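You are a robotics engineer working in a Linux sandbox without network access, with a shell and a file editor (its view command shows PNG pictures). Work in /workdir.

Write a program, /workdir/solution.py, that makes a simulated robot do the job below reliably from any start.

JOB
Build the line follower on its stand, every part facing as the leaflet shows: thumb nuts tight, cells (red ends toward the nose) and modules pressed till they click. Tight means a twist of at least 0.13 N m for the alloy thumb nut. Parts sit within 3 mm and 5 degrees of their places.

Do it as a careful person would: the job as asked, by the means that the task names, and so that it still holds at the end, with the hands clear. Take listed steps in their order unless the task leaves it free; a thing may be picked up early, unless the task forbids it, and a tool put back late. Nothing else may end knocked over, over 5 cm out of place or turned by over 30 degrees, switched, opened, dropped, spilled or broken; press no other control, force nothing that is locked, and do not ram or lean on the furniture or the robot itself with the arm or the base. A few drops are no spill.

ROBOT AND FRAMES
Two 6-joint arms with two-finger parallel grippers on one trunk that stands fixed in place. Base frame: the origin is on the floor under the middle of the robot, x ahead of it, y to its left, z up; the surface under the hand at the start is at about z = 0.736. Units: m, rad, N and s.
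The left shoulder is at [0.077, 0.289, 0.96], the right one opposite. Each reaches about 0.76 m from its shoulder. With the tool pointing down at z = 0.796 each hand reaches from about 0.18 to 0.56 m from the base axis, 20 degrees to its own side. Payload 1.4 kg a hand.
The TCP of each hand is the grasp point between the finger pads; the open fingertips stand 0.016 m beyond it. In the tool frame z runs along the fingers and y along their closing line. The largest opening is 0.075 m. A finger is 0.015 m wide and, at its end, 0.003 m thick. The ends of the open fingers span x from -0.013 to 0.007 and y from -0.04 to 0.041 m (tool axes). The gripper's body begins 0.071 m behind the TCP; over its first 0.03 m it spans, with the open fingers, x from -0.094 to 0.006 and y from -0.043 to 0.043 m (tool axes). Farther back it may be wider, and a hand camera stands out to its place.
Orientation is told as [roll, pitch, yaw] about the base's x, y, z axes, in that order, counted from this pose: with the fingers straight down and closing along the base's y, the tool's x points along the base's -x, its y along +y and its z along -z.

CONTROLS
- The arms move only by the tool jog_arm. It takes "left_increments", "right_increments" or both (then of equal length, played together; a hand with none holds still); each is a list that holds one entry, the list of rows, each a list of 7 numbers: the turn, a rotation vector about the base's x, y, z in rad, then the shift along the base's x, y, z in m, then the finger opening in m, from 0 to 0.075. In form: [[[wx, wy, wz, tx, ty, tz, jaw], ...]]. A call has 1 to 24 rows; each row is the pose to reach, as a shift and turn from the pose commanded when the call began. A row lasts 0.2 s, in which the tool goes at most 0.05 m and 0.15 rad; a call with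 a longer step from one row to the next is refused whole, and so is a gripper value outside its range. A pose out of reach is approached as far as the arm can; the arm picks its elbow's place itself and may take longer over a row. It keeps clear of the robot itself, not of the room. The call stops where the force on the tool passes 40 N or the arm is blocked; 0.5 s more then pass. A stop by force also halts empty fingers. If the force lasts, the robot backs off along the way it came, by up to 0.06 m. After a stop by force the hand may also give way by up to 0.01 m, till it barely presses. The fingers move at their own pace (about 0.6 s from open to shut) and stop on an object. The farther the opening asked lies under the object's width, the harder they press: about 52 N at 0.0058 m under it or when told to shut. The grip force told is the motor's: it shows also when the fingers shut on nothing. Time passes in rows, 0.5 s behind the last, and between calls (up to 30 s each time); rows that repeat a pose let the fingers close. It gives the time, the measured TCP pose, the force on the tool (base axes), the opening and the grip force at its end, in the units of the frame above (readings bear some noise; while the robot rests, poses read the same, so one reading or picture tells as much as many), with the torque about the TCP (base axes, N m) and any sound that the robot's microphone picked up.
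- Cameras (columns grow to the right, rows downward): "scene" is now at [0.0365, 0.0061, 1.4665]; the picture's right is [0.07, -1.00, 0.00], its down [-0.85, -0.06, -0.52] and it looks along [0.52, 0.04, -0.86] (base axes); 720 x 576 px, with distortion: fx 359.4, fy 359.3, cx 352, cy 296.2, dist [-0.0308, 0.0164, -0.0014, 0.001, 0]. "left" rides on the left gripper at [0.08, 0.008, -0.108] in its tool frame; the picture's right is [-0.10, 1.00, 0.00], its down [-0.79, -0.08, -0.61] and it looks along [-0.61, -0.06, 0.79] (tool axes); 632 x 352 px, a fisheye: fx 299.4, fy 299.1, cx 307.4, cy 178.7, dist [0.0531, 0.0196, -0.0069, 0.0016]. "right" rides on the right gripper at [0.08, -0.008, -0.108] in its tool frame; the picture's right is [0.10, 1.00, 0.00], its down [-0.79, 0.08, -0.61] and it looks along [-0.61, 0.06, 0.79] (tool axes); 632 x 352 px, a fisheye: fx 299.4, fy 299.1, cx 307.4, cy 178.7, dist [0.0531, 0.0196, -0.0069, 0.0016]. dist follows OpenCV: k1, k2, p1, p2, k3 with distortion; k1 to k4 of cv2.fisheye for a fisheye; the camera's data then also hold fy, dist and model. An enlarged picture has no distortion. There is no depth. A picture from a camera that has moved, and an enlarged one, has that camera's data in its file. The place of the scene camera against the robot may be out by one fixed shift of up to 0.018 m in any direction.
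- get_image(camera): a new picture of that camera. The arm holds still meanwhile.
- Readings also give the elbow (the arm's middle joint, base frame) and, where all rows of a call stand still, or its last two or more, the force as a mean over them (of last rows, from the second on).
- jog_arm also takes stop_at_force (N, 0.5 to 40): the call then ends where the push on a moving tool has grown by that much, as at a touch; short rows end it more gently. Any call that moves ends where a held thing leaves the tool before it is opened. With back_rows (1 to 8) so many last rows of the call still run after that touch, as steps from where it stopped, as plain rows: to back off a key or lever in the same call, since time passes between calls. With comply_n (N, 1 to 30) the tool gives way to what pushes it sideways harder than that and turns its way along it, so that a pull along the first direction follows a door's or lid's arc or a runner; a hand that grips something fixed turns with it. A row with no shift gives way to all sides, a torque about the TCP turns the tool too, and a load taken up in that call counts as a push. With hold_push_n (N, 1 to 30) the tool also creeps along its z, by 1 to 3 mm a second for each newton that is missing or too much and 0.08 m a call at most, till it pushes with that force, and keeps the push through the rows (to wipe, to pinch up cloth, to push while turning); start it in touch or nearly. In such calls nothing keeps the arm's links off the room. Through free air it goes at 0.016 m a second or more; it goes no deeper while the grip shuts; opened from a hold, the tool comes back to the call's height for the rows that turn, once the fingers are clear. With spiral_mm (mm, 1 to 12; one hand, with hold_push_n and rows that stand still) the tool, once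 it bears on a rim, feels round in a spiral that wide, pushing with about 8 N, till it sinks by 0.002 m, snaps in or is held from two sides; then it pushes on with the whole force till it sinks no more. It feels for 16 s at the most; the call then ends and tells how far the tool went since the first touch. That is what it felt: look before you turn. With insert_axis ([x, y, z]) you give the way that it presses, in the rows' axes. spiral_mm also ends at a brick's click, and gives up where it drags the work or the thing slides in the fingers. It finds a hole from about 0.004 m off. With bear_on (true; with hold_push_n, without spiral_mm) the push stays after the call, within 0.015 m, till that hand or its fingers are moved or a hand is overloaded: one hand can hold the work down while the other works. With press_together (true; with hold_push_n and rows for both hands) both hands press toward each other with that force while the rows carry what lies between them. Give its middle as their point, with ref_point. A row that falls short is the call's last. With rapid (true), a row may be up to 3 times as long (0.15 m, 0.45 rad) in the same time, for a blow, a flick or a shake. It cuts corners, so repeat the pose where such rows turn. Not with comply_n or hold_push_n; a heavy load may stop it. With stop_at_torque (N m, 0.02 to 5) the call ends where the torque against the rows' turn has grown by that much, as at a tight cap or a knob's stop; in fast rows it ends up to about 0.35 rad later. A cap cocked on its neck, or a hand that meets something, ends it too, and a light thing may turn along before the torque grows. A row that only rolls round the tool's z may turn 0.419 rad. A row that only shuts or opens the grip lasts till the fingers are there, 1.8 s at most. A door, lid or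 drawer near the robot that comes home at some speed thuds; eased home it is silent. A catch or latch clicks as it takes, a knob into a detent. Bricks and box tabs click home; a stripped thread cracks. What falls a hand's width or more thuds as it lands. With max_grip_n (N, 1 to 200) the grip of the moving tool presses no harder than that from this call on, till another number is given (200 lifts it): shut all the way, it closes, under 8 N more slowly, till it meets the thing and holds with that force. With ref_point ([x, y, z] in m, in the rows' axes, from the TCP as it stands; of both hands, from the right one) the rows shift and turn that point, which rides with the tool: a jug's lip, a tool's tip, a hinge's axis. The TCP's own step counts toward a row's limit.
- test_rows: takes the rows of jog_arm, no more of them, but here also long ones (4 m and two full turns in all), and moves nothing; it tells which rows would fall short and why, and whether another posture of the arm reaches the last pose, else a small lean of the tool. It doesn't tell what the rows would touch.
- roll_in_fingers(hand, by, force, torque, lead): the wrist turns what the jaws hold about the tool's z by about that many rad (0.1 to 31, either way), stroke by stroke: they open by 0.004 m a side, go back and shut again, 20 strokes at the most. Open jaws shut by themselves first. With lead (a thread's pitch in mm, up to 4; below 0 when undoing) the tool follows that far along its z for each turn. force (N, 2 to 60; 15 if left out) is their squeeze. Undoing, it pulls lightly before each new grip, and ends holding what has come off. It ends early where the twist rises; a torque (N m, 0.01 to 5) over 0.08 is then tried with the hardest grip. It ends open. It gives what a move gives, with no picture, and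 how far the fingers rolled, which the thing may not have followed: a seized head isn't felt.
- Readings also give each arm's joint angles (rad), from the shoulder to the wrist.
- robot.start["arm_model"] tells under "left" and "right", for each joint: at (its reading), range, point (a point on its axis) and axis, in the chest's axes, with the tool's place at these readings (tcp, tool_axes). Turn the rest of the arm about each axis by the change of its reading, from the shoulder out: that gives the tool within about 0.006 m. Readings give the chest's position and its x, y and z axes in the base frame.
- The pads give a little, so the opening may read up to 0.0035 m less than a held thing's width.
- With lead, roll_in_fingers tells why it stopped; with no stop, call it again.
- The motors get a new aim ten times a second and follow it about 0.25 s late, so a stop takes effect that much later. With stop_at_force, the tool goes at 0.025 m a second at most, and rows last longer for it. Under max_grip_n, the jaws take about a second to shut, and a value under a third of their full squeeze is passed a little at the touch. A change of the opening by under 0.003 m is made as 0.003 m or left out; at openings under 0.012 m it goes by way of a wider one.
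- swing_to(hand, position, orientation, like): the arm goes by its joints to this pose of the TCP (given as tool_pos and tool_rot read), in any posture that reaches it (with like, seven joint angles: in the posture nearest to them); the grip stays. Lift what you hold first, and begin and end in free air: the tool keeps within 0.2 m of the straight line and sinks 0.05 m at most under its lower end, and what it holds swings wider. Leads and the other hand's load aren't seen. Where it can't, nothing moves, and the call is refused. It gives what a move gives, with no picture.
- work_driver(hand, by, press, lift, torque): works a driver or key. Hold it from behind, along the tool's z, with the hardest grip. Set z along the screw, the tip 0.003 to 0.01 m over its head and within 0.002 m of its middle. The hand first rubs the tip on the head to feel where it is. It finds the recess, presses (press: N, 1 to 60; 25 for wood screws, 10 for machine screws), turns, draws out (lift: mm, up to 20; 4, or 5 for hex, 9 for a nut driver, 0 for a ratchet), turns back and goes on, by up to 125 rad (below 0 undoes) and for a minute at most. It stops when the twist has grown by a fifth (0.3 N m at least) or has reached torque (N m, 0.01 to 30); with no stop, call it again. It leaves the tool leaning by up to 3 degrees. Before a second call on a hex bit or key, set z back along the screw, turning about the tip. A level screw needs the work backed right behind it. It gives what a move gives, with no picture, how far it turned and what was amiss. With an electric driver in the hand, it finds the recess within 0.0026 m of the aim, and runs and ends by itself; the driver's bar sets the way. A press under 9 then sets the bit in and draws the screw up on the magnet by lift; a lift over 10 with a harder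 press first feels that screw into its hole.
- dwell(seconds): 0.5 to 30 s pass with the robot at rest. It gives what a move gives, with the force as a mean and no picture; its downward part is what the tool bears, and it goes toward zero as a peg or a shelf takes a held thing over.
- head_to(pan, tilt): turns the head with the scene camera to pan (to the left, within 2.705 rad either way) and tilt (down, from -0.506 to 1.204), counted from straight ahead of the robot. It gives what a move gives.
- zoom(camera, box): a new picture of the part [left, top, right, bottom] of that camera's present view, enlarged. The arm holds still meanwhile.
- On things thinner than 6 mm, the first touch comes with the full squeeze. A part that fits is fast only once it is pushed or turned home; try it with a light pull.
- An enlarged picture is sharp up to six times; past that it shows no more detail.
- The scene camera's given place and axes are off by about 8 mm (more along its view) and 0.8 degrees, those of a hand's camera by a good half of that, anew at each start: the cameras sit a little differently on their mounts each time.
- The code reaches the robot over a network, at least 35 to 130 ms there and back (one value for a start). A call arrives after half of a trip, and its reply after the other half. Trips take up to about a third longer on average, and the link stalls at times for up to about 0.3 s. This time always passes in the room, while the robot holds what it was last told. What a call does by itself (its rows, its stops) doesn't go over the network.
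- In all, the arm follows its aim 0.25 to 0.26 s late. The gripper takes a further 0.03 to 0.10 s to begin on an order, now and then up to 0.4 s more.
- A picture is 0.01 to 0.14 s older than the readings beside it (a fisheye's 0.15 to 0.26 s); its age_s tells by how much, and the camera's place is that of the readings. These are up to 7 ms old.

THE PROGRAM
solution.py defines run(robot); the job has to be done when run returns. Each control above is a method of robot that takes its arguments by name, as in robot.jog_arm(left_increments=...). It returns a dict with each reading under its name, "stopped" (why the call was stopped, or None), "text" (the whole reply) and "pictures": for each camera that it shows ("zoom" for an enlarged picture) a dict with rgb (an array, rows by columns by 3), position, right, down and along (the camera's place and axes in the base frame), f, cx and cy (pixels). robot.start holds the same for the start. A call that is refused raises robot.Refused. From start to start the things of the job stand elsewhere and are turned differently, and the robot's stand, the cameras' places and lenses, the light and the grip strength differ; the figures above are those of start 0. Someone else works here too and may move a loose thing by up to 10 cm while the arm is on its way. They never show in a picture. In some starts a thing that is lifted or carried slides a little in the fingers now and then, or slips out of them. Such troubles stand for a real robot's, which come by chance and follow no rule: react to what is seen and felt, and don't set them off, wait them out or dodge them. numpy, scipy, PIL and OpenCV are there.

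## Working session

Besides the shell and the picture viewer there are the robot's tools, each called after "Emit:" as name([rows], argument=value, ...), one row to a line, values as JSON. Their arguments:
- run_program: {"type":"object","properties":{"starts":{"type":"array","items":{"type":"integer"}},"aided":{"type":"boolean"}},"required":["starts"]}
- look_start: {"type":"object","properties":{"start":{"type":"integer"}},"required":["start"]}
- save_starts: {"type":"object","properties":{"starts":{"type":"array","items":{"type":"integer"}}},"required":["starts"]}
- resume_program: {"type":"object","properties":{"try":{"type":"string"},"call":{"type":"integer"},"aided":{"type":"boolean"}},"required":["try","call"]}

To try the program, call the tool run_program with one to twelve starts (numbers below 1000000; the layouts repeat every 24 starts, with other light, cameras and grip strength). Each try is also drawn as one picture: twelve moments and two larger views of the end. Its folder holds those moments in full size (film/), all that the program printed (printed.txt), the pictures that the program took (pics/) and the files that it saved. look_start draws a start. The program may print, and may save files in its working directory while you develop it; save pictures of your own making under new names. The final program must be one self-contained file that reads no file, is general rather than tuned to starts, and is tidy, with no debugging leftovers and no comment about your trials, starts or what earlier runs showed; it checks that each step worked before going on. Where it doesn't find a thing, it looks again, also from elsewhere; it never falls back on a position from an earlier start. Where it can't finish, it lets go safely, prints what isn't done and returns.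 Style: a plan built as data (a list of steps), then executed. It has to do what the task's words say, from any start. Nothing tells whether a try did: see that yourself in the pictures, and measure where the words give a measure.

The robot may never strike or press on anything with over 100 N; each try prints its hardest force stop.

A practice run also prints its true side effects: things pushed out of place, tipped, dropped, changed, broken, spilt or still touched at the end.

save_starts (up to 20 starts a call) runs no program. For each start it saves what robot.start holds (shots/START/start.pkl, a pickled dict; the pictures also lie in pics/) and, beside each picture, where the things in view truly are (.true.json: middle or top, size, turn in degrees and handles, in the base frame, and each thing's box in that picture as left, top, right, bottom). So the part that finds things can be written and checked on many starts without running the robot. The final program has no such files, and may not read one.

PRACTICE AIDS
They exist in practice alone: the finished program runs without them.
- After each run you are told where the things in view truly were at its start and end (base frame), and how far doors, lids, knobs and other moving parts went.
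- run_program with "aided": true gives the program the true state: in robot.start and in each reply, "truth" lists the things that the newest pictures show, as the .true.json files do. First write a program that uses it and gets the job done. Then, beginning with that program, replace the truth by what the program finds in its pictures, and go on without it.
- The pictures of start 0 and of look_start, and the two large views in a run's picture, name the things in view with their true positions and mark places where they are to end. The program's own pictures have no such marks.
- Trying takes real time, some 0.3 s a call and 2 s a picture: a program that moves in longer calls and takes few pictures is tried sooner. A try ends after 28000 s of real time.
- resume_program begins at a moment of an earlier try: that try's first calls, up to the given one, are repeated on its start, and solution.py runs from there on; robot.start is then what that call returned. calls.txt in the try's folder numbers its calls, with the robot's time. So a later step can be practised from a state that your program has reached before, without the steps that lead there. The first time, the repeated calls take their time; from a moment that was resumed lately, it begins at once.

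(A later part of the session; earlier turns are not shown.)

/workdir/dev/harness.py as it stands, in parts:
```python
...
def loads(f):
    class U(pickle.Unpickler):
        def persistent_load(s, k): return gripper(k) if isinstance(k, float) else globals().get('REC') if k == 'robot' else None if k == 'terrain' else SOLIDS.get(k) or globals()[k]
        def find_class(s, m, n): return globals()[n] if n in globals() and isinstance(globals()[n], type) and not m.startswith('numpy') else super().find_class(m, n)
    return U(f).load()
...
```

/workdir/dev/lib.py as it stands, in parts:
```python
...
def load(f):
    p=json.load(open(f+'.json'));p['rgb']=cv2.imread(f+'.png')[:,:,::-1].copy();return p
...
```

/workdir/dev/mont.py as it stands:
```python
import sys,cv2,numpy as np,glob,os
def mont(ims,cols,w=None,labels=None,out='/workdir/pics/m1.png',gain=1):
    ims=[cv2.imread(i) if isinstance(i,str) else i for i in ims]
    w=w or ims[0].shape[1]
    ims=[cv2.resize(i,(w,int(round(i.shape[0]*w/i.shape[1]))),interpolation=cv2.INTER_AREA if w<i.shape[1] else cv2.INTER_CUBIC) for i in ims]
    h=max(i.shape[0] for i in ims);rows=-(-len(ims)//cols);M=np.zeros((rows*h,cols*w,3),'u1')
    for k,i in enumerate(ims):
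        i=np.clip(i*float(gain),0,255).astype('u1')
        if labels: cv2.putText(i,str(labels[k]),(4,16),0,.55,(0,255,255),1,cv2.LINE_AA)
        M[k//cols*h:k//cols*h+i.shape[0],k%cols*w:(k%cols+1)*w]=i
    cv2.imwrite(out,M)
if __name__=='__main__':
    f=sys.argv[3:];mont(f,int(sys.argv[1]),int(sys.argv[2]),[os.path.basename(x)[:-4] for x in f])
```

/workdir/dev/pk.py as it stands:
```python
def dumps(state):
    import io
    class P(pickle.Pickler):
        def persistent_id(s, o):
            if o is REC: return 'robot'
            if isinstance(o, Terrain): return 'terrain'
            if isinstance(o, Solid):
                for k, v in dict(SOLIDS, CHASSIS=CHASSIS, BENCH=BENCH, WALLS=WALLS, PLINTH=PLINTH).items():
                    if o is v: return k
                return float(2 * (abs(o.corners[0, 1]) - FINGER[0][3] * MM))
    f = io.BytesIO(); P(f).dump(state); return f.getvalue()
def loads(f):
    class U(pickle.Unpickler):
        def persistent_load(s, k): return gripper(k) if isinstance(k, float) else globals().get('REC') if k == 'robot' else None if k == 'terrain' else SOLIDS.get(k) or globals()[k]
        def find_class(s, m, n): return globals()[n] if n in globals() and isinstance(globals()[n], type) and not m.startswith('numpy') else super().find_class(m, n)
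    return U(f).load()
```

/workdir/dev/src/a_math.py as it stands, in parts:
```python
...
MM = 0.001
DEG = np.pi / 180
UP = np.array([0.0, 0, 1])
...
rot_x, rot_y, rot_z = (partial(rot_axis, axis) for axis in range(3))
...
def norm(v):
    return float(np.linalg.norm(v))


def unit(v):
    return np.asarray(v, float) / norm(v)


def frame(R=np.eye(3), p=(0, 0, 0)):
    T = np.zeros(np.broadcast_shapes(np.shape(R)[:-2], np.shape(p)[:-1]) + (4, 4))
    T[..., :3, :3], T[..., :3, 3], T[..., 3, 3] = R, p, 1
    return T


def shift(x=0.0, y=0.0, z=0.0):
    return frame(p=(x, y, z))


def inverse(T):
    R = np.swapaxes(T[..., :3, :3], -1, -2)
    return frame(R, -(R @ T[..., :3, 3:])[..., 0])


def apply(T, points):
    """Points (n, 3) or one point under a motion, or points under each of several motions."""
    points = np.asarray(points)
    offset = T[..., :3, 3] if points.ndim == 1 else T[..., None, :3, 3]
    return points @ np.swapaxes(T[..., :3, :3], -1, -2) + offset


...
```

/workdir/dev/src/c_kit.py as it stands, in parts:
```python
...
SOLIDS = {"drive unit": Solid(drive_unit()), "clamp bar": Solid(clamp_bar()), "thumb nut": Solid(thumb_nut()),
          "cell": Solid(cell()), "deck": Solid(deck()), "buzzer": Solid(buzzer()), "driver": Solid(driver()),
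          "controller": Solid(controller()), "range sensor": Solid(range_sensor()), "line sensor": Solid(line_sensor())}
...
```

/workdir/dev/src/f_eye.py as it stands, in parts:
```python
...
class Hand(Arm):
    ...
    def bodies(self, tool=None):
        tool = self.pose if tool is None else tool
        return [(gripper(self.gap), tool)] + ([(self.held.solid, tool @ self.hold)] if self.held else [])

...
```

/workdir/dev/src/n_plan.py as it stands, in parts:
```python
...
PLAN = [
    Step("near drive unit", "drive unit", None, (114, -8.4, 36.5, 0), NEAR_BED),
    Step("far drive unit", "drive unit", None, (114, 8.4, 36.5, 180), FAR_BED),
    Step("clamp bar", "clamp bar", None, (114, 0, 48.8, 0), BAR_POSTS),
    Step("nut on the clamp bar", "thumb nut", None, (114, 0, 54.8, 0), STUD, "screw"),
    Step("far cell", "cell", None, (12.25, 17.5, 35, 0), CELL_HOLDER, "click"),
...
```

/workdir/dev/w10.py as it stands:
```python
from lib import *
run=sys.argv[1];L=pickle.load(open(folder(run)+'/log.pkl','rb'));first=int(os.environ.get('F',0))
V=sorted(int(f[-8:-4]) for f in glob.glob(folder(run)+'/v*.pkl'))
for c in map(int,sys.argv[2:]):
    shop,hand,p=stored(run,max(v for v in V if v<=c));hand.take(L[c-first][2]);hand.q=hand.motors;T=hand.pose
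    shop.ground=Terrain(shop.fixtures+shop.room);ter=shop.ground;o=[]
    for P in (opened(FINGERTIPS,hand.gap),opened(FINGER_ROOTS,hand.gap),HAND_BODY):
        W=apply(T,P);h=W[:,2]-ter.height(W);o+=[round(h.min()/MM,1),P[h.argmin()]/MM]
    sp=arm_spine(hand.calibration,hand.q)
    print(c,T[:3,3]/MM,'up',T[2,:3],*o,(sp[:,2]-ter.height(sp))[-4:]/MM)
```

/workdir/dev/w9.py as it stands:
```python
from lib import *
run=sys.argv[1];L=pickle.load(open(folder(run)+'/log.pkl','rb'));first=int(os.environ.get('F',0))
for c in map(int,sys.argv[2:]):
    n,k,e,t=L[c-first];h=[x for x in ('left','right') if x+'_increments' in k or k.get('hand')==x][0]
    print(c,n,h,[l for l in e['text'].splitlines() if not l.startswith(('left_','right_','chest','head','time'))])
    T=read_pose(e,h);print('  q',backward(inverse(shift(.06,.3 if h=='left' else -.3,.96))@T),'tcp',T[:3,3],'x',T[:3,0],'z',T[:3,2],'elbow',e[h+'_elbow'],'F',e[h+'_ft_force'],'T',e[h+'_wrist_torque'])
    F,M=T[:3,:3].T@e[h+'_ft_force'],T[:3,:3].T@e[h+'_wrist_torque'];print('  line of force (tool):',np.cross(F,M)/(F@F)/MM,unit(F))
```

View /workdir/pics/m1.png

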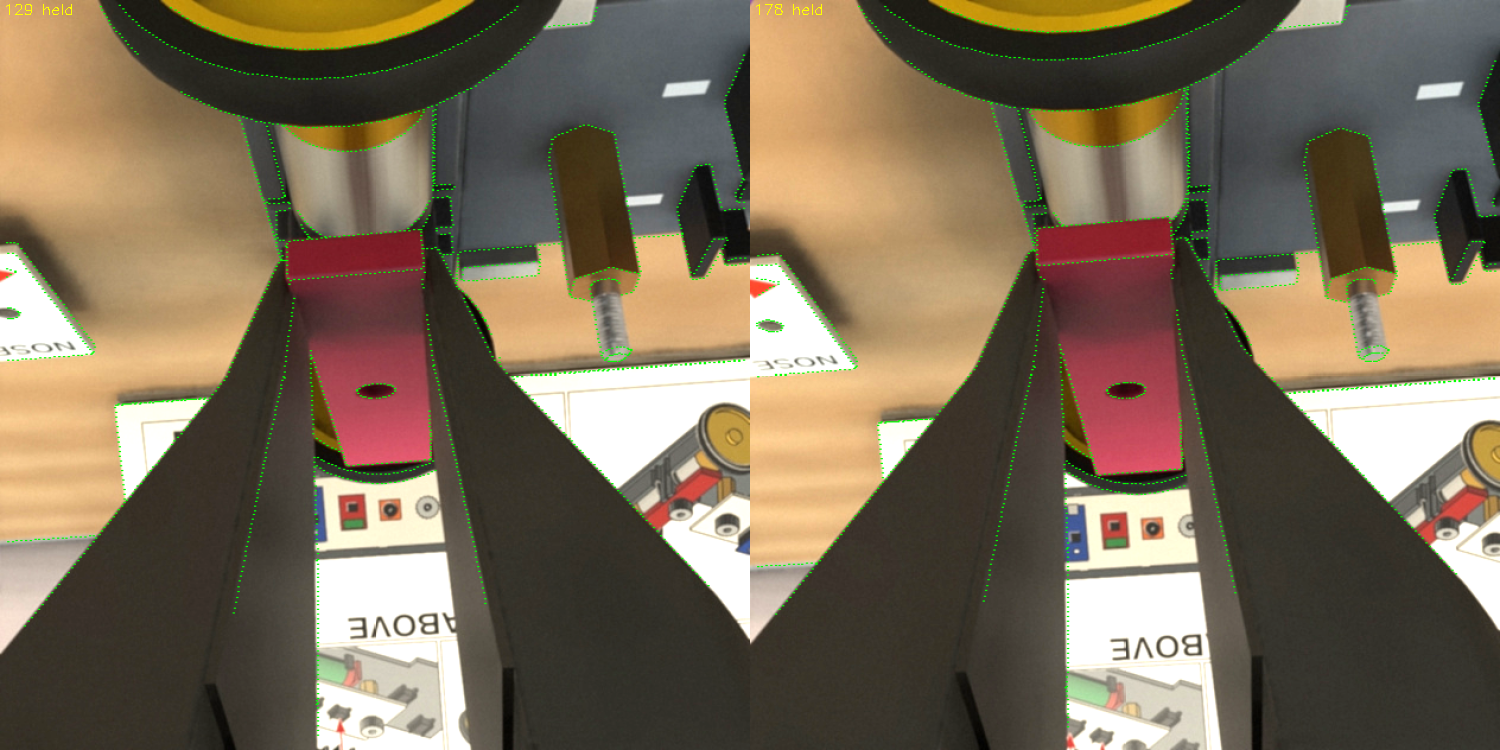

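```bash
cd /workdir/dev; cat > w14.py <<'EOF'
from lib import *
KINDS = {'drive unit': 'drive unit', 'clamp bar': 'clamp bar', 'upper deck': 'deck', 'lithium cell': 'cell', 'line sensor': 'line sensor','alloy thumb nut': 'thumb nut', 'controller board': 'controller', 'driver module': 'driver', 'buzzer module': 'buzzer', 'range sensor': 'range sensor'}
import collections
R=collections.defaultdict(list)
for f in sorted(sum([glob.glob(f'/workdir/runs/{a}*') for a in sys.argv[1:]],[])):
    log=pickle.load(open(f+'/log.pkl','rb'));T=[e['truth'] for n,k,e,t in log if e.get('truth')]
    last=max(T[-4:][::-1],key=len);c=[x for t in T for x in t if x['name']=='robot chassis'][-1]
    C=frame(rot_z(c['yaw']*DEG),np.array(c['centre'])-[0,0,.0375]);P,Q=[],[]
    for s in PLAN:
        S=frame(rot_z(s.seat[3]*DEG),np.array(s.seat[:3])*MM);S=shift(.012,0,.054)@S if s.base else S
        m=apply(S,SOLIDS[s.kind].middle);xs=[x for x in last if KINDS.get(x['name'])==s.kind]
        x=min(xs,key=lambda x:norm(x['centre']-apply(C,m)));P.append(m);Q.append(apply(inverse(C),np.array(x['centre'])))
    P,Q=np.array(P),np.array(Q);d=Q-P;ok=np.linalg.norm(d,axis=1)<.006
    if ok.sum()<9: continue
    a=np.polyfit(P[ok,0],d[ok,1],1)[0];d=Q@rot_z(a)-P;C=C@frame(rot_z(a))@shift(*d[ok].mean(0))
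    h=open(f+'/snaps.pkl','rb');G=collections.defaultdict(list)
    while True:
        try: call,tag,vp,bodies,others=loads(h)
        except EOFError: break
        if tag!='held': continue
        solid,pose=bodies[-1];kind=[k for k,v in SOLIDS.items() if v is solid][0];m=apply(pose,solid.middle)
        k=np.argmin(np.linalg.norm((P-m)[:,:2],axis=1)+[s.kind!=kind for s in PLAN])
        xs=[apply(inverse(C),np.array(x['centre'])) for x in log[call][2].get('truth',[]) if KINDS.get(x['name'])==kind]
        if norm((P[k]-m)[:2])>.008 or not xs or m[2]-P[k][2]>.032: continue
        t=min(xs,key=lambda x:norm(x-m));G[k].append(np.r_[m-t,unit(m-vp[:3,3])])
    for k,v in G.items():
        v=np.array(v);v=v[v[:,3:]@v[0,3:]>.995];e,s=v[:,:3].mean(0)/MM,v[0,3:];t=unit(s*[1,1,0])
        R[PLAN[k].kind].append((np.degrees(np.arcsin(-s[2])),e@t,e@np.cross(UP,t),e[2],len(v),int(f.split('start')[-1])))
for k,v in R.items():
    v=np.array(sorted(v));print(k,'mean',v[:,1:4].mean(0).round(2),'sd',v[:,1:4].std(0).round(2));print('    ',*[f'{a:.0f}°:{b:.1f},{d:.1f}({n:.0f})' for a,b,c,d,n,r in v])
EOF
python w14.py 046
```

```text
drive unit mean [-0.47 -0.22  0.09] sd [0.42 0.49 0.24]
     7°:-1.3,0.2(2) 9°:-0.4,0.0(4) 14°:0.0,-0.1(2) 14°:-0.6,0.1(6) 20°:-0.3,-0.0(7) 34°:-0.7,-0.4(2) 42°:0.3,0.3(2) 44°:-0.6,0.0(3) 45°:-0.9,0.2(4) 71°:-0.3,0.6(2)
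clamp bar mean [ 1.2   0.33 -0.88] sd [0.64 0.25 0.95]
     13°:0.8,-2.6(6) 22°:2.3,-0.9(22) 23°:0.5,0.2(4) 32°:1.5,-0.9(5) 52°:0.9,-0.2(3)
thumb nut mean [ 0.38  0.07 -0.01] sd [0.99 0.58 1.48]
     -4°:2.9,-0.2(4) 8°:-0.2,0.2(2) 27°:0.6,-0.2(2) 28°:1.6,-0.6(6) 36°:-0.5,0.4(4) 37°:0.2,0.1(2) 55°:-0.8,-0.1(2) 58°:-0.9,1.9(4) 67°:0.6,-0.1(2) 68°:0.8,-0.9(3) 74°:0.0,-0.5(2) 81°:0.9,1.4(6) 82°:0.7,-3.5(2) 82°:0.8,-1.4(5) 84°:-1.0,3.4(5)
cell mean [ 0.29  0.19 -0.19] sd [1.07 0.27 1.01]
     28°:-2.1,2.4(19) 36°:0.7,-0.2(7) 44°:-0.8,-0.1(4) 45°:0.4,-0.5(2) 46°:1.0,-0.9(5) 47°:0.6,-0.8(6) 47°:0.7,-0.5(5) 47°:-0.3,0.0(5) 47°:0.8,0.3(5) 48°:2.0,-1.7(4)
deck mean [ 0.46 -0.11 -0.14] sd [0.27 0.32 0.31]
     18°:0.7,-0.0(4) 19°:0.7,-0.2(2) 23°:0.5,0.3(2) 29°:0.5,-0.1(2) 44°:-0.0,-0.7(3)
buzzer mean [ 0.4   0.31 -0.03] sd [0.83 0.27 1.33]
     15°:1.7,-0.4(3) 37°:-0.2,-0.3(4) 44°:-0.2,-1.0(2) 45°:1.1,-1.0(3) 46°:-0.4,2.6(23)
driver mean [ 0.34  0.2  -0.01] sd [0.39 0.48 0.27]
     17°:0.9,-0.3(3) 34°:-0.3,-0.0(4) 36°:0.4,-0.3(4) 37°:0.1,0.4(3) 42°:0.5,0.2(6)
controller mean [ 0.98  0.13 -0.61] sd [0.38 0.17 0.2 ]
     34°:1.1,-0.7(9) 37°:1.6,-0.8(3) 37°:0.7,-0.6(4) 38°:0.9,-0.7(3) 55°:0.5,-0.2(4)
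range sensor mean [ 0.61 -0.4  -0.44] sd [0.47 0.36 0.31]
     21°:0.9,-0.4(5) 46°:0.3,-0.5(5) 55°:0.1,0.0(4) 63°:1.4,-1.0(6) 64°:0.4,-0.4(3)
line sensor mean [ 0.4   0.14 -0.6 ] sd [0.45 0.45 0.47]
     27°:1.0,-0.4(3) 27°:-0.2,0.3(4) 37°:-0.1,-0.3(3) 44°:0.6,-0.6(3) 54°:0.3,-1.1(3) 54°:0.4,-0.6(4) 56°:0.4,-1.0(3) 56°:1.2,-1.2(4) 58°:0.7,-0.0(3) 65°:-0.2,-0.9(3)
```

```bash
cd /workdir/dev; ./L 046_start38 170 | awk '/STEP 9/,/STEP 10/' | grep -v "nudge\|travel" | cut -c1-125 | awk 'NR<34 || /pressed|located|TRUTH|SOUND|dipped/' | head -70; ./L 046_start38 170 | awk '/STEP 11/,/STEP 12/' | grep "located\|TRUTH\|pressed" | cut -c1-125 | head
```

```text
[555 959s] === STEP 9 buzzer
[555 959s] start buzzer 2.0 right width 16.0 32.0 skew 0.0 along [-0.08 0.16 -0.98] tip [-0.12 0. 4.2] 1
[557 964s] look 0.75 269 [-0. 0.07 -0.1 0.23 -0.22 0.03]
[558 964s] study [261.87 -155.36 -2.71] [('buzz', 0, 456, 293, 0.82), ('buzz', 0, 456, 293, 0.82), ('buzz', 0, 457, 293, 0.82
[558 964s] strips -0.0 0.0
[558 964s] found off by [-0. 0.01 0.34 0.52 0.95 -0.07]
[559 966s] at grip [0.14 -0.17 0.06 -0.17 0.1 -0.19]
[559 966s] settled [0.14 -0.17 0.06 -0.17 0.1 -0.19] [-0.38 -0.54 2.59]
[560 967s] gripped 14.8 of 16.0 42.2
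[562 969s] look 0.71 109 [-0.04 0.02 -0.01 -0.05 -0.33 0.09]
[562 969s] held 0.75 [-0.04 0.47 0.06 0.73 -0.04 0.18]
[562 969s] stop 0.76 True [-18.22 -1.81 71.] tilt 4.73 along [-0.18 0.08 -0.98] 32.0
[564 972s] look 0.74 291 [-0.04 -0.36 -0.03 -0.69 -0.75 1.71]
[564 972s] held 0.7 [0.03 -0.65 -0.06 0.06 0.03 -0.11]
[566 974s] look 0.61 236 [-0.11 -0.24 -0.17 0.44 0.35 0.91]
[566 974s] held 0.68 [-0.05 1.01 0. 0.03 -0.01 0.07]
[566 974s] line up [0.12 1.16 0.25 -0.66 -0.85 0.67] [0.1 0.97 0.21 -1.2 -1.44 0.33]
[567 976s] lined [0.21 0.83 0.49 -0.64 -0.24 0.28]
[568 978s] dipped [-0.59 -1.22 -0.59 0.36 0.62 2.27] gate 3.5 [0.94 -1.28 1.39]
[569 978s] look 0.59 219 [-0.08 -0.19 -0.05 0.2 0. -0.19]
[569 978s] held 0.64 [-0. 0.52 0.02 0.04 -0.03 -0.01]
[569 978s] seen [-0.64 -1.9 -0.72 0.53 0.92 2.02]
[571 982s] look 0.58 224 [-0.02 -0.14 -0.26 2.38 1.71 0.43]
[571 982s] held 0.66 [-0. -0.09 0. -0.01 0.03 -0.01]
[571 982s] rubbed [0.27 -0.02 -0.35 0.32 1.09 2.02]
[573 986s] look 0.59 226 [-0.06 -0.02 0.07 -1.22 -0.77 0.04]
[573 986s] held 0.64 [0.05 -0.03 -0.02 0.01 -0.02 0.]
[573 986s] rubbed [0.45 -0.46 -0.41 0.5 1.16 2.28]
[575 988s] look 0.65 259 [-0.07 0. 0.06 0.04 -0.11 -0.78]
[575 988s] held 0.61 [-0. -0.84 0.01 -0.09 0. -0.01]
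[575 988s] line up [-1.08 -0.86 0.27 1.1 -3.08 -4.78] [-0.9 -0.72 0.23 0.65 -2.81 -2.39]
[576 988s] look 0.64 254 [-0.05 0.02 0.01 -0. 0.02 -0.01]
[576 988s] held 0.61 [-0.05 0.03 0.03 0.01 -0.01 0.01]
[579 992s] dipped [-0.17 0.13 -0.08 0.14 0.93 1.46] gate 3.5 [3.79 -5.28 0.94]
[587 1004s] dipped [-0.09 -0.12 -0.49 0.85 0.64 1.91] gate 3.5 [1.79 -2.47 2.57]
[596 1018s] dipped [0.21 0.12 0.21 0.21 0.48 2.19] gate 3.5 [0.49 0.3 1.5]
[605 1032s] dipped [-0.2 -0.18 0.66 0.32 0.96 1.15] gate 3.5 [1.34 -1.09 3.69]
[608 1036s] pressed 19 0 [0.14 -0.03 -0.14 0.37 0.83 1.75] [0.85 -1.47 0.28]
[610 1040s] pressed 26 0 [0.11 -0.03 -0.26 0.46 1.27 1.65] [0.38 0.49 2.61]
[612 1043s] SOUND heard: snap None
[612 1043s] pressed 30 1 [-0.23 -0.1 -0.37 0.12 1.42 -0.71] [-1.92 0.62 1.11]
[613 1046s] pressed 32 1 [-0.22 -0.09 -0.37 0.09 1.47 -0.84] [-1.24 1.03 2.01]
[616 1049s] located buzzer 0.81 [-4.86 -1.82 -0.65 -0.01 1.58 -0.23]
[618 1052s] located buzzer 0.69 [-5.92 0.45 -0.16 -1.65 0.73 -3.5]
[620 1055s] located buzzer 0.82 [-6.17 -1.03 0.19 -0.77 1.82 -3.04]
[620 1055s] TRUTH buzze [-18.5 -0.9 68.5] y0 t0 chass [-0.5 -0.2 36.5] y0 t0
[668 1128s] pressed 19 0 [-0.71 -0.61 0.77 -0.51 1.42 -1.18] [-0.67 -0.73 0.69]
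[670 1131s] pressed 26 1 [-1.03 -1.18 0.38 -1.17 1.37 -4.11] [1.61 -3.15 0.46]
[671 1134s] pressed 30 1 [-0.99 -1.12 0.38 -1.42 1.57 -4.06] [-1.85 1.41 2.12]
[674 1136s] located controller 0.78 [-3.98 -1.09 0.6 -2.36 1.54 -4.79]
[676 1140s] located controller 0.83 [-5.1 0.49 0.83 0.54 3.53 -5.85]
[678 1143s] located controller 0.84 [-4.76 0.2 0.81 -1.63 2.79 -4.89]
[678 1143s] TRUTH contr [40.5 -0.7 66.5] y1 t0 chass [-0.5 -0.2 36.5] y0 t0
```

```bash
cd /workdir/dev; for r in 38 32 31 28 47; do ./L 046_start$r 170 | awk '/STEP 6/,/STEP 7/' | grep "dipped\|down\|located\|TRUTH\|stop " | cut -c1-125; done; ./L 046_start38 170 | awk '/STEP 4/,/STEP 6/' | grep -v "nudge\|travel\|  look\|line up\|lined" | cut -c1-125 | awk '/TROUBLE/{print;exit}{print}' | head -70
```

```text
[385 638s] stop 1.1 True [12. 0. 58.49] tilt 0.0 along [-0.18 -0. -0.98] 74.0
[397 653s] dipped [-0.56 -0.14 0.11 0.61 -0.92 10.72] gate 14 [0.25 -1.5 0.89]
[399 656s] down [-0.4 -0.05 -0.09 0.92 -0.96 2.15] [0.63 -1.01 3.79]
[402 658s] located deck 0.87 [4.98 0.19 0.01 0.55 -1.13 2.51]
[404 660s] located deck 0.81 [4.94 -0.05 0.12 0.43 -1.28 2.3]
[406 664s] located deck 0.91 [4.73 0.08 -0.03 0.77 -1.18 2.3]
[406 664s] TRUTH deck [12.5 -0.7 61.5] y0 t5 chass [-0.5 -0.2 36.5] y0 t0
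[496 822s] stop 3.12 True [12. 0. 58.49] tilt 0.0 along [-0. 0.65 -0.76] 59.0
[511 839s] dipped [0.02 -0.07 0.09 0.3 -0.32 10.37] gate 14 [5.58 -4.39 -0.18]
[512 840s] down [0.25 0.06 0.07 -0.57 1.13 0.62] [-0.31 0.03 0.9]
[515 843s] located deck 0.81 [-0.53 0.02 0.02 -0.63 0.87 -0.1]
[515 843s] TRUTH deck [12. -0.6 58.5] y0 t0 chass [1. -0.5 37.5] y0 t0
[359 626s] stop 1.79 True [12. -0. 58.49] tilt 0.0 along [0. 0.51 -0.86] 59.0
[366 635s] dipped [-0.96 -0.57 -0.08 -0.12 0.8 7.84] gate 14 [2.84 -3.66 1.38]
[367 637s] down [0.42 0.16 -0.09 -0.13 0.84 1.74] [-5.8 8.56 -0.84]
[370 639s] located deck 0.79 [-0.17 0.03 -0.02 -0.75 0.72 -0.2]
[370 639s] TRUTH deck [10.9 -0.5 58.5] y-0 t0 chass [-0.4 -0.9 37.5] y-0 t0
[307 582s] stop 3.17 True [12. -0. 58.49] tilt 0.0 along [-0. 0.65 -0.76] 59.0
[314 592s] dipped [-0.48 -0.23 -0.05 -0.34 -0.47 10.49] gate 14 [3.92 -4.21 0.79]
[315 594s] down [0.16 0.19 -0.09 -0.49 0.33 0.85] [-1.45 2.27 1.31]
[318 596s] located deck 0.74 [-0.49 0.02 0.08 -0.68 0.74 -0.18]
[318 596s] TRUTH deck [12. 0.4 58.5] y-1 t0 chass [-0.1 -0.2 37.5] y-1 t0
[321 598s] stop 2.48 True [12. -0. 58.49] tilt 0.0 along [-0. 0.59 -0.81] 59.0
[328 608s] dipped [-0.77 -0.11 -0.1 0.79 -0.37 9.97] gate 14 [4.38 -2.33 -0.1]
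[329 610s] down [-0.19 0.11 -0.11 0.63 0.86 0.11] [-0.99 1.1 1.3]
[332 612s] located deck 0.81 [-0.51 0.02 0.13 0.54 1.1 -0.23]
[332 612s] TRUTH deck [12.5 0.7 58.5] y-1 t0 chass [-0.5 -0.1 37.5] y-1 t0
[240 427s] === STEP 4 far cell
[240 427s] start cell 3.66 right width 18.0 34.0 skew 0.0 along [-0.43 0.2 -0.88] tip [-0.38 0.91 -2.5] 1
[242 431s] look 0.68 304 [0.12 0.09 -0.01 -0.48 0.14 0.33]
[243 431s] study [-208.73 -71.32 10.59] [('cell', 7, 1087, 836, 0.7), ('cell', 7, 1087, 836, 0.7), ('cell', 6, 1123, 879, 0.6
[243 431s] found off by [-0.26 2.15 0.21 1.69 -0.53 -0.]
[244 434s] at grip [0.38 0.39 -0.03 -2.02 0.51 0.51]
[245 435s] settled [0.5 -0.04 -0.23 -0.51 0.86 0.2] [-1.95 1.23 -0.19]
[246 436s] gripped 17.1 of 18.0 45.0
[248 437s] look 0.68 185 [-0.11 0.01 -0.01 0.91 0.73 0.45]
[248 437s] held 0.71 [-0.36 -0.7 -0.66 0.83 -0.11 0.1]
[248 437s] stop 1.62 True [12. 17.5 35.] tilt 20.0 along [-0.49 0.01 -0.87] 34.0
[250 442s] look 0.78 355 [-0.08 -0.11 0.22 0.12 0.16 0.36]
[250 442s] held 0.77 [0.05 0.12 0.09 -0.01 -0.03 -0.04]
[252 444s] look 0.81 427 [0.04 -0.03 0.08 0.02 0.07 0.05]
[252 444s] held 0.74 [-0.08 -0.03 -0.08 0.02 -0.01 0.01]
[253 446s] dipped [-0.21 0.04 0.2 -0.23 0.66 15.47] gate 15 [2.37 -4.63 1.76]
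[254 446s] look 0.8 418 [0. -0.03 0.03 0.12 -0.18 -0.06]
[254 446s] held 0.71 [0.05 -0.25 0.06 -0.04 -0.01 -0.02]
[254 446s] seen [-0.16 0.29 0.13 -0.24 0.69 15.56]
[256 450s] look 0.82 422 [0.03 -0.06 -0.1 0.74 0.47 0.05]
[256 450s] held 0.77 [0.06 -1.11 0.13 -0.08 -0.01 -0.03]
[256 450s] rubbed [0.32 1.29 -0.54 -0.78 3.01 15.03]
[258 454s] look 0.82 423 [-0.03 0.01 -0.01 0.25 -0.01 -0.08]
[258 454s] held 0.76 [0.08 -1.3 0.13 -0.14 -0.02 -0.05]
[258 454s] rubbed [0.43 1.49 -0.85 -0.29 2.86 14.83]
[260 456s] look 0.84 459 [0. -0. 0.01 0.1 -0.17 -0.13]
[260 456s] held 0.83 [0.01 -0.06 0.04 0.02 -0.02 0.02]
[261 456s] look 0.84 460 [0.01 0. 0.01 -0.02 -0. 0.]
[261 456s] held 0.81 [-0.01 -0. -0.02 -0. 0.01 -0.]
[262 456s] look 0.84 456 [-0. 0.01 0.01 -0.02 -0.02 -0.01]
[262 456s] held 0.81 [0.01 -0. 0.03 -0. -0. 0.]
[265 461s] dipped [0.73 0.01 -0.35 -0.73 1.02 15.15] gate 15 [2.61 -3.03 2.28]
[266 461s] look 0.82 441 [-0.01 0.01 0.03 -0.45 -0.06 -0.]
[266 461s] held 0.79 [0. -0.39 -0. -0.03 0.01 -0.03]
[266 461s] seen [0.72 0.43 -0.38 -1.24 0.96 15.55]
[268 465s] look 0.82 454 [-0.01 0.04 -0.06 0.66 0.37 0.28]
[268 465s] held 0.79 [0.03 -0.53 0.03 -0.04 -0.02 -0.01]
[268 465s] rubbed [0.18 0.91 -0.69 -1.28 1.78 15.25]
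[270 470s] look 0.82 453 [-0. -0.07 0.04 -0.15 -0.04 -0.14]
[270 470s] held 0.78 [0.07 -2.94 0.16 -0.22 0.01 -0.09]
[270 470s] rubbed [0.38 2.89 -0.6 -1.79 2.09 14.15]
[272 472s] look 0.83 461 [-0.02 0.01 -0.04 0.06 -0.29 -0.38]
[272 472s] held 0.81 [-0. -0.08 0.02 -0.01 -0.01 0.01]
[275 476s] dipped [0.79 0.72 0.18 -0.47 -0.56 14.79] gate 15 [1.88 -2.35 2.08]
[276 476s] look 0.82 461 [-0. 0. 0.07 -0.68 -0.03 0.39]
[276 476s] held 0.8 [0.01 0.02 0.02 -0.02 -0.01 -0.01]
[276 476s] seen [0.83 0.72 0.22 -1.23 -0.38 15.21]
[278 480s] look 0.82 457 [0.01 -0.02 -0.07 0.7 0.35 0.02]
[278 480s] held 0.75 [0. -0.53 0. -0.03 0. -0.02]
[278 480s] rubbed [0.12 0.69 -0.56 -0.05 0.49 15.03]
[280 484s] look 0.79 432 [-0.01 0.02 -0.11 0.24 0.07 0.]
[280 484s] held 0.63 [0.09 1.35 0.24 -1.38 0.2 -0.02]
[280 484s] rubbed [-0.28 -1.6 -0.82 -0.74 -1.33 10.66]
[281 484s] look 0.79 431 [-0.01 0. -0.01 0.02 0.02 0.01]
[281 484s] held 0.61 [-0.03 -0.06 -0.08 0.03 -0.02 0.01]
[290 496s] dipped [-0.74 -0.37 0.44 1.48 -0.42 9.17] gate 9.4 [4.49 -8.17 2.73]
[291 496s] look 0.78 400 [0.02 0.01 -0.1 -0.67 0.11 0.31]
[291 496s] held 0.61 [-0. 0.32 -0.01 -0.41 0.03 -0.03]
[291 496s] seen [-0.68 -0.71 0.31 0.51 -0.13 9.68]
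[293 500s] look 0.77 404 [-0.01 0.04 0.07 0.73 -0.04 -0.19]
[293 500s] held 0.63 [-0.02 -0.4 -0.06 0.12 -0.05 0.01]
[293 500s] rubbed [0.01 0.27 -0. 0.65 0.1 8.99]
[295 504s] look 0.79 416 [0.04 -0.05 -0.19 0.1 0.12 -0.08]
[295 504s] held 0.65 [-0.03 -0.49 -0.08 0.05 -0.02 0.02]
[295 504s] rubbed [-0.12 0.43 -0.55 0.63 0.18 8.98]
[297 506s] look 0.79 415 [-0.01 -0.01 -0.03 -0. 0.02 -0.52]
[297 506s] held 0.65 [0.01 0.17 0.04 -0.07 0.01 -0.]
[303 514s] dipped [0.29 0.73 0.71 -0.8 0.45 12.96] gate 9.4 [0.22 -0.82 3.19]
[304 514s] look 0.78 425 [-0.06 0.01 -0.01 0.07 -0.24 0.5]
[304 514s] held 0.56 [-0.01 0.04 -0.02 -0.05 -0.01 -0.01]
```

```bash
cd /workdir/dev; ./M 046_start38 3 520 402_located 404_located 406_located; sed -n 26,39p src/c_kit.py; python - <<'EOF'
import pickle,numpy as np
log=pickle.load(open('/workdir/runs/046_start38/log.pkl','rb'));o=None
for i in range(390,560):
    b=[(x['centre'],x['yaw'],x['tilt']) for x in log[i][2].get('truth',[]) if x['name']=='upper deck']
    if b and b!=o: print(i,log[i][0],b);o=b
EOF
./K 046_start38 4 6 | grep "pressed\|TRUTH\|TROUB" | cut -c1-140
```

```text
def stud(x, low, high):
    return [rod("z", x, 0, 2.5, low, high - 0.8, "steel", sides=12),
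            rod("z", x, 0, 2.5, high - 0.8, high, "white", sides=12, taper=0.68)]


def chassis():
    z = PLATE
    pieces = [block(-98, 0, 72, 92, z - 4, z, "grey"), block(16, 0, 156, 72, z - 4, z, "grey"),
              block(114, 0, 40, 119.6, z - 4, z, "grey"), *socket("range sensor", -78.1, 0, z), *stud(114, z, 66)]
    for x in (-48, 72):
        pieces += [rod("z", x, 0, 6.55, z, 54, "brass", sides=6, phase=np.pi / 6), *stud(x, 54, 68)]
    for side in SIDES:
        y = 17.5 * side
        pieces += [*socket("line sensor", -114.1, 29 * side, z),
390 jog_arm [([0.499, -0.07, 0.823], -92.0, 1)]
392 jog_arm [([0.501, -0.069, 0.829], -92.0, 0)]
395 jog_arm [([0.5, -0.069, 0.824], -92.0, 0)]
396 jog_arm [([0.5, -0.069, 0.826], -92.0, 0)]
397 jog_arm [([0.499, -0.07, 0.82], -92.0, 1)]
399 jog_arm [([0.499, -0.07, 0.812], -92.0, 0)]
400 jog_arm [([0.499, -0.07, 0.812], -92.0, 5)]
420 jog_arm [([0.499, -0.07, 0.809], -92.0, 0)]
430 jog_arm [([0.5, -0.07, 0.809], -93.0, 0)]
431 jog_arm [([0.499, -0.07, 0.809], -92.0, 0)]
432 jog_arm [([0.499, -0.07, 0.809], -93.0, 0)]
433 jog_arm [([0.499, -0.07, 0.809], -92.0, 0)]
447 jog_arm [([0.5, -0.07, 0.809], -92.0, 0)]
463 jog_arm [([0.5, -0.07, 0.809], -91.0, 0)]
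465 jog_arm [([0.5, -0.07, 0.809], -92.0, 0)]
466 jog_arm [([0.5, -0.07, 0.809], -91.0, 0)]
469 jog_arm [([0.5, -0.07, 0.809], -92.0, 0)]
470 jog_arm [([0.5, -0.07, 0.809], -91.0, 0)]
471 jog_arm [([0.5, -0.07, 0.809], -92.0, 0)]
516 jog_arm [([0.5, -0.069, 0.809], -91.0, 0)]
522 jog_arm [([0.5, -0.069, 0.809], -92.0, 0)]
527 jog_arm [([0.5, -0.069, 0.809], -91.0, 0)]
529 jog_arm [([0.5, -0.069, 0.809], -92.0, 0)]
544 jog_arm [([0.5, -0.07, 0.809], -92.0, 0)]
[308 523s] TROUBLE the cell has slid in the fingers
[339 574s] pressed 19 1 [0.03 0.07 0.06 0.35 0.27 -0.23] [-0.12 0.69 0.21]
[340 577s] pressed 26 1 [-0.07 0.01 0.03 0.23 0.4 -0.22] [-4.89 5.32 1.34]
[343 580s] TRUTH cell [11.8 17.2 34.5] y0 t9 chass [-0.5 -0.2 36.5] y0 t0
[372 618s] pressed 19 1 [0.34 0.01 0.19 -0.07 -0.22 0.04] [-1.25 -1.62 -2.01]
[373 621s] pressed 26 1 [0.31 0.01 0.18 -0.04 -0.31 -0.04] [-1.51 -2.26 0.48]
[376 624s] TRUTH cell [11.1 -17.8 34.5] y0 t37 cell [11.8 17.2 34.5] y0 t9 chass [-0.5 -0.2 36.5] y0 t0
```

View /workdir/pics/m1.png

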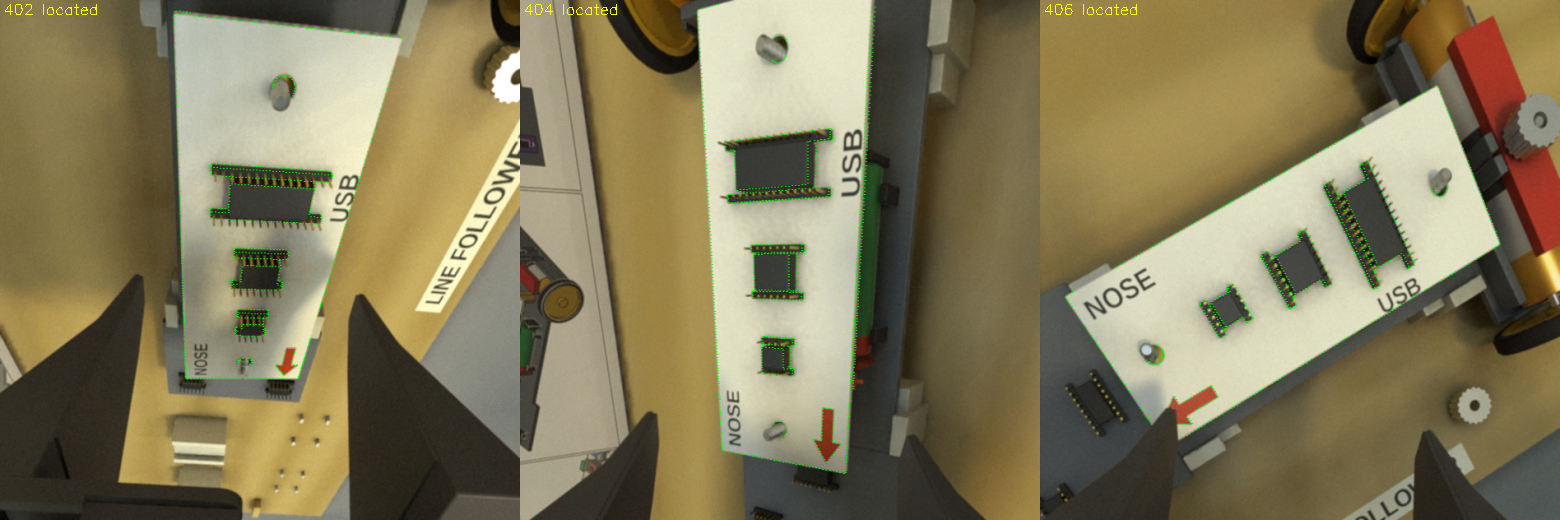

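```bash
cd /workdir/dev; ./L 046_start31 170 | grep -B5 -A12 "TROUBLE the fingers have lost" | grep -v nudge | cut -c1-150; echo; ./L 046_start47 170 | grep -B7 "TROUBLE the fingers have missed" | grep -v nudge | cut -c1-150; echo;  ./L 046_start47 170 | grep -B32 -A1 "TROUBLE the thumb nut does not" | grep -v "nudge\| look \|travel" | cut -c1-150; echo; ./L 046_start32 170 | grep -B4 -A4 "SOUND.*force" | cut -c1-150 | head -12;  ./L 046_start32 170 | grep -B7 -A2 "TROUBLE the cell slip" | cut -c1-150 | head -12
```

```text
[217 364s] stroke [-0.01 1.12 -3.57] 0.05 8.08 3.99 gap 16.1 15.5 twist 0.07 [2.05 -1.02 8.41 10.8 -1.33]
[221 373s] stroke [0.78 1.72 -2.49] 0.02 8.07 3.72 gap 14.1 0.0 twist -0.01 [4.04 -0.42 2.6 16.94 11.14]
[221 373s] TROUBLE the fingers have lost the thumb nut
[222 374s] spanner right 9 4 pace 0.98 along [-0.33 0.09 -0.94] tip [-0.74 0.2 2.46] 29.8
[223 376s] travel right 9 to [112.25 -6.67 89.63] miss [-0.32 -0.3 0.16 -2.97 -2.12 -4.39] None
[224 376s] look 0.63 499 [-0.3 -0.32 0.08 1.34 1.48 0.51]
[224 376s] located thumb nut 0.98 [-0.55 -0.14 0.05 -0.19 0.46 0.44]
[229 386s] stroke [0.29 2.98 -1.85] 0.03 8.09 3.72 gap 16.6 12.6 twist 0.06 [1.79 -1. 9.21 11.25 -2.89]
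[234 396s] stroke [1.74 2.37 -1.6] -0.01 8.08 3.45 gap 17.0 16.0 twist 0.04 [2. -1.1 7.92 10.69 -0.36]

[414 808s] at grip [0.31 0.04 -0.02 1.36 1.31 1.45]
[418 813s] settled [-0.4 -0.45 0.5 -1.38 -0.02 0.93] [0.89 -1.01 1.]
[419 814s] gripped 27.6 of 17.8 52.8
[419 814s] TROUBLE the fingers have missed the thumb nut

[445 860s] study [176.46 -196.65 -3.21] [('thum', 90, -2, 276, 0.75), ('thum', 90, -2, 276, 0.75)]
[445 860s] found off by [0. -0.02 0.48 -0.13 -0.44 0.01]
[446 863s] at grip [0.76 -0.76 -0.14 3.43 2.74 4.32]
[450 868s] settled [-0.1 -0.02 -0.31 0.98 -0.36 1.26] [-0.22 -1.59 -0.52]
[451 869s] gripped 16.1 of 17.8 35.9
[453 870s] held 0.84 [-0.01 0.42 -0.04 -0.69 -0.09 -0.05]
[453 870s] stop 3.0 True [72. 0. 63.] tilt 0.0 along [-0.32 0.55 -0.77] 33.8
[455 875s] held 0.96 [0.01 -0.06 0.01 -0.16 0.02 0.]
[457 877s] held 0.85 [-0. 0.06 -0.02 0.07 -0.04 -0.01]
[457 877s] line up [0.28 0.28 -0.23 0.59 -1.4 2.82] [0.14 0.14 -0.08 -0.13 -3.48 1.41]
[459 880s] lined [-0.33 -0.05 -0.17 -0.57 0.19 0.18]
[460 881s] dipped [0.05 0.75 0.46 -0.67 -1.04 1.5] gate 6.5 [-2.2 -1.2 1.3]
[460 881s] down [0.05 0.75 0.46 -0.67 -1.04 1.5] [-2.2 -1.2 1.3]
[463 884s] located thumb nut 0.24 [-0.03 0.18 -0.03 0.87 0.28 -0.05]
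[465 887s] located thumb nut 0.19 [-0.03 -0.27 -0.04 0.78 -0.15 0.26]
[467 890s] located thumb nut 0.11 [0.26 0.09 0.04 0.01 1.16 0.58]
[467 890s] TROUBLE the thumb nut does not sit right
[467 890s] start thumb nut 2.33 left width 17.8 33.8 skew 0.0 along [-0.19 0.3 -0.94] tip [-2.29 -1.32 3.14] 1

[276 416s] stroke [1.88 -1.85 -3.78] -0.07 6.02 3.19 gap 16.4 10.9 twist 0.08 [-0.47 -0.03 -1.58 -2.67 -1.5]
[278 420s] nudge [0. -5.87 0. 0. 3.11 8.12] [0. -14.06 1.27 0.85 2.64 9.53] BLOCKED
[279 421s] nudge [0. 7.17 0. 0. 0. -1.29] [0. 1.16 25.22 -14.22 0. 0.8] BLOCKED
[280 424s] stroke [-0.21 -0.12 -3.22] 0.01 6.02 2.98 gap 16.4 11.4 twist 0.06 [-0.12 -0.25 -1.22 -0.2 -3.19]
[282 427s] SOUND stopped in row 1 (right hand): the force on the tool passed its limit at 40 N (the readings are from after the stop); the commanded p
[283 428s] nudge [0. -5.48 0. 0. 3.04 11.32] [-1.85 1.85 -2.59 1.64 3.35 0.] BLOCKED
[284 429s] nudge [1.9 -6.02 0. 0. 0. 11.54] [0.45 -3.76 -21.3 17.88 0.99 13.51] BLOCKED
[285 432s] stroke [-0.38 0.31 -3.07] 0.03 6.01 2.78 gap 16.2 10.7 twist 0.04 [-0.19 -0.05 -1.73 -1.28 4.86]
[287 435s] nudge [0. -5.39 0. 0. 3.44 1.07] [0. -3.92 -0.52 1.66 8.68 4.26] 
[428 718s] nudge [0. -2.54 0. 0. 1.76 7.97] [0. 0.82 -0.21 -0.43 2.46 4.88] 
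[429 720s] nudge [0. -3.72 0. 3.72 -1.99 -3.42] [0. -2.89 0.49 11.04 0. -4.27] 
[430 721s] nudge [0. 0. 0. -8.6 -1.85 0.] [0. -0.16 -0.71 -15.75 -0.22 -0.1] 
[431 722s] nudge [0. 0. 0. 8.12 -1.85 0.] [0. -0.09 0.18 6.93 0. 0.] 
[431 722s] settled [0.16 -0.3 -0.03 0.05 0.39 -0.2] [-0.08 -0.79 -0.51]
[432 723s] gripped 17.3 of 18.0 39.4
[433 724s] SOUND stopped in row 4 (left hand): the held thing left the tool; the commanded pose is now the measured one
[434 725s] TROUBLE the cell slipped out of the fingers
[436 728s] travel left 7 to [-488.98 -87.6 178.4] miss [0.24 -0.28 0.47 0.57 0.46 3.75] None
[437 728s] look 0.51 137 [0.02 -0.04 -0.04 1.15 -0.05 -0.1]
```

```bash
cd /workdir/dev; for r in 31 32; do ./L 046_start$r 170 | awk '/STEP 3/,/STEP 4/' | grep "spanner\|stroke" | cut -c1-140 | head -7; done; python w9.py 046_start31 216 217 218 | cut -c1-250; python w9.py 046_start32 276 277 281 282 | cut -c1-250; python w10.py 046_start31 216 217;  python w10.py 046_start32 277 281 282
```

```text
[201 329s] spanner right 9 4 pace 0.98 along [-0.33 0.09 -0.94] tip [-0.74 0.2 2.46] 29.8
[207 340s] stroke [0.42 1.66 -3.23] -0.03 8.08 4.8 gap 16.1 15.6 twist 0.0 [1.97 -0.93 7.41 10.41 2.17]
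[211 349s] stroke [-0.31 3.14 -3.05] 0.04 8.12 4.53 gap 17.0 15.7 twist 0.07 [2.11 -1.43 10.99 12.64 -3.72]
[214 357s] stroke [0.71 1.71 -3.12] -0.02 8.09 4.26 gap 17.0 15.5 twist 0.05 [1.7 -1.02 7.78 10.3 -2.55]
[217 364s] stroke [-0.01 1.12 -3.57] 0.05 8.08 3.99 gap 16.1 15.5 twist 0.07 [2.05 -1.02 8.41 10.8 -1.33]
[221 373s] stroke [0.78 1.72 -2.49] 0.02 8.07 3.72 gap 14.1 0.0 twist -0.01 [4.04 -0.42 2.6 16.94 11.14]
[222 374s] spanner right 9 4 pace 0.98 along [-0.33 0.09 -0.94] tip [-0.74 0.2 2.46] 29.8
[240 346s] spanner right 7 3 pace 1.26 along [-0.33 0.09 -0.94] tip [-0.74 0.2 2.46] 29.8
[246 359s] stroke [1.66 -1.27 -3.3] -0.07 6.01 4.8 gap 16.4 9.6 twist 0.07 [-0.49 0.1 -1.85 -2.01 -0.47]
[250 366s] stroke [1.29 -0.42 -3.36] -0.04 6.01 4.6 gap 16.4 11.0 twist 0.02 [-0.69 -0.03 -1.72 -2.41 -1.23]
[254 374s] stroke [1.3 -1.71 -4.15] -0.07 6.02 4.4 gap 16.4 11.3 twist 0.09 [-0.09 0.05 -1.19 -1.13 -1.44]
[257 380s] stroke [1.63 -0.84 -3.3] -0.05 6.01 4.19 gap 16.4 11.6 twist 0.01 [-0.48 -0.05 -1.41 -3.18 -1.57]
[261 387s] stroke [1.89 -3.1 -3.63] -0.02 6.02 3.99 gap 16.4 10.8 twist 0.04 [-0.29 -0.22 -1.41 -1.26 0.5]
[266 396s] stroke [0.04 -0.4 -3.84] 0.02 6.02 3.79 gap 16.2 10.7 twist 0.04 [0.01 -0.13 -1.11 -0.29 3.27]
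216 jog_arm right ["right joints allow a turn about the tool's z of: [0.349, -1.047]"]
  q [ 0.484  1.134 -0.895  1.077 -0.332 -0.996] tcp [ 0.538 -0.027  0.831] x [-0.036 -0.915 -0.402] z [ 0.06   0.4   -0.915] elbow [0.2891, -0.1791, 1.071] F [9.9, 4.7, 0.2] T [0.03, 0.02, 0.04]
  line of force (tool): [ 2.724 -1.73  -1.641] [-0.432 -0.878  0.209]
217 jog_arm right ["right joints allow a turn about the tool's z of: [0.873, -0.175]"]
  q [ 0.547  1.183 -0.981  1.124  0.312  1.108] tcp [ 0.543 -0.022  0.828] x [-0.756  0.537 -0.375] z [ 0.357 -0.142 -0.923] elbow [0.286, -0.1618, 1.06] F [-2.0, -4.4, 1.6] T [0.05, 0.06, 0.07]
  line of force (tool): [ 14.893  -1.179 -10.328] [-0.285 -0.908 -0.308]
218 jog_arm right ["right joints allow a turn about the tool's z of: [0.175, -0.873]"]
  q [ 0.479  1.15  -0.914  1.093 -0.333 -1.019] tcp [ 0.539 -0.03   0.827] x [-0.021 -0.918 -0.396] z [ 0.051  0.394 -0.918] elbow [0.291, -0.18, 1.068] F [-7.5, -3.8, -0.2] T [0.0, -0.03, -0.06]
  line of force (tool): [ 4.516 -3.507 -5.268] [ 0.443  0.874 -0.202]
276 jog_arm right ["right joints allow a turn about the tool's z of: [1.222, -2.793]"]
  q [ 0.597  1.121 -0.849  0.978  0.231  0.734] tcp [0.524 0.004 0.826] x [-0.909  0.17  -0.379] z [ 0.382 -0.017 -0.924] elbow [0.2731, -0.1551, 1.0751] F [-7.8, -5.2, 1.4] T [0.07, 0.0, 0.08]
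  line of force (tool): [ 4.043  7.363 -5.647] [ 0.599 -0.668 -0.442]
277 jog_arm right ["right joints allow a turn about the tool's z of: [0.349, -1.222]"]
  q [ 0.53   1.163 -0.925  1.038 -0.283 -0.853] tcp [ 0.534 -0.006  0.824] x [-0.125 -0.911 -0.392] z [ 0.1    0.382 -0.919] elbow [0.2861, -0.1671, 1.0651] F [-1.0, -0.9, 2.2] T [-0.02, -0.06, 0.0]
  line of force (tool): [  1.082 -20.884  -6.353] [ 0.032  0.292 -0.956]
281 jog_arm right ["right joints allow a turn about the tool's z of: [0.349, -1.222]"]
  q [ 0.531  1.172 -0.943  1.048 -0.281 -0.851] tcp [ 0.534 -0.005  0.824] x [-0.126 -0.912 -0.39 ] z [ 0.1   0.38 -0.92] elbow [0.287, -0.1672, 1.0639] F [-6.2, -2.7, -0.5] T [-0.01, -0.06, 0.0]
  line of force (tool): [-2.945  0.336 -6.924] [ 0.508  0.844 -0.175]
282 jog_arm right ["right joints allow a turn about the tool's z of: [0.349, -1.222]", 'stops so far: 1, the hardest at 40 N', 'stopped in row 1 (right hand): the force on the tool passed its limit at 40 N (the readings are from after the stop); the 
  q [ 0.53   1.166 -0.932  1.042 -0.275 -0.849] tcp [ 0.534 -0.006  0.825] x [-0.128 -0.913 -0.388] z [ 0.104  0.376 -0.921] elbow [0.287, -0.1672, 1.0639] F [7.3, 3.9, 3.2] T [-0.01, 0.1, 0.09]
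  line of force (tool): [  4.152  -2.236 -12.242] [-0.647 -0.759 -0.081]
216 [117.808   0.146  76.192] up [-0.347 -0.003 -0.938] 30.2 [  6.2   -19.364   6.   ] 55.8 [-19.45  22.6  -12.  ] 100.7 [-42.   0. -69.] [323.682 287.5   227.319 194.635]
217 [117.536   6.318  73.891] up [-0.375  0.01  -0.927] 3.0 [  3.   -10.35  16.  ] 28.0 [  6.2   8.5 -12. ] 92.6 [-26.    -15.333 -69.   ] [296.856 260.595 224.334 192.034]
277 [119.615  -0.859  71.449] up [-0.343  0.007 -0.939] 25.3 [  6.2   -18.964   6.   ] 45.1 [ -2.35 -22.2  -12.  ] 95.9 [-42.   0. -69.] [319.789 283.817 247.845 160.292]
281 [119.415  -0.402  71.464] up [-0.341  0.006 -0.94 ] 25.3 [  6.2   -18.964   6.   ] 45.1 [ -2.35 -22.2  -12.  ] 95.8 [-42.   0. -69.] [319.87  283.894 247.918 160.335]
282 [120.337  -0.076  71.85 ] up [-0.337  0.003 -0.941] 21.5 [  6.2   -18.155  10.5  ] 45.6 [ -2.35 -22.2  -12.  ] 101.9 [-10.     15.333 -69.   ] [320.319 284.342 248.366 160.735]
```

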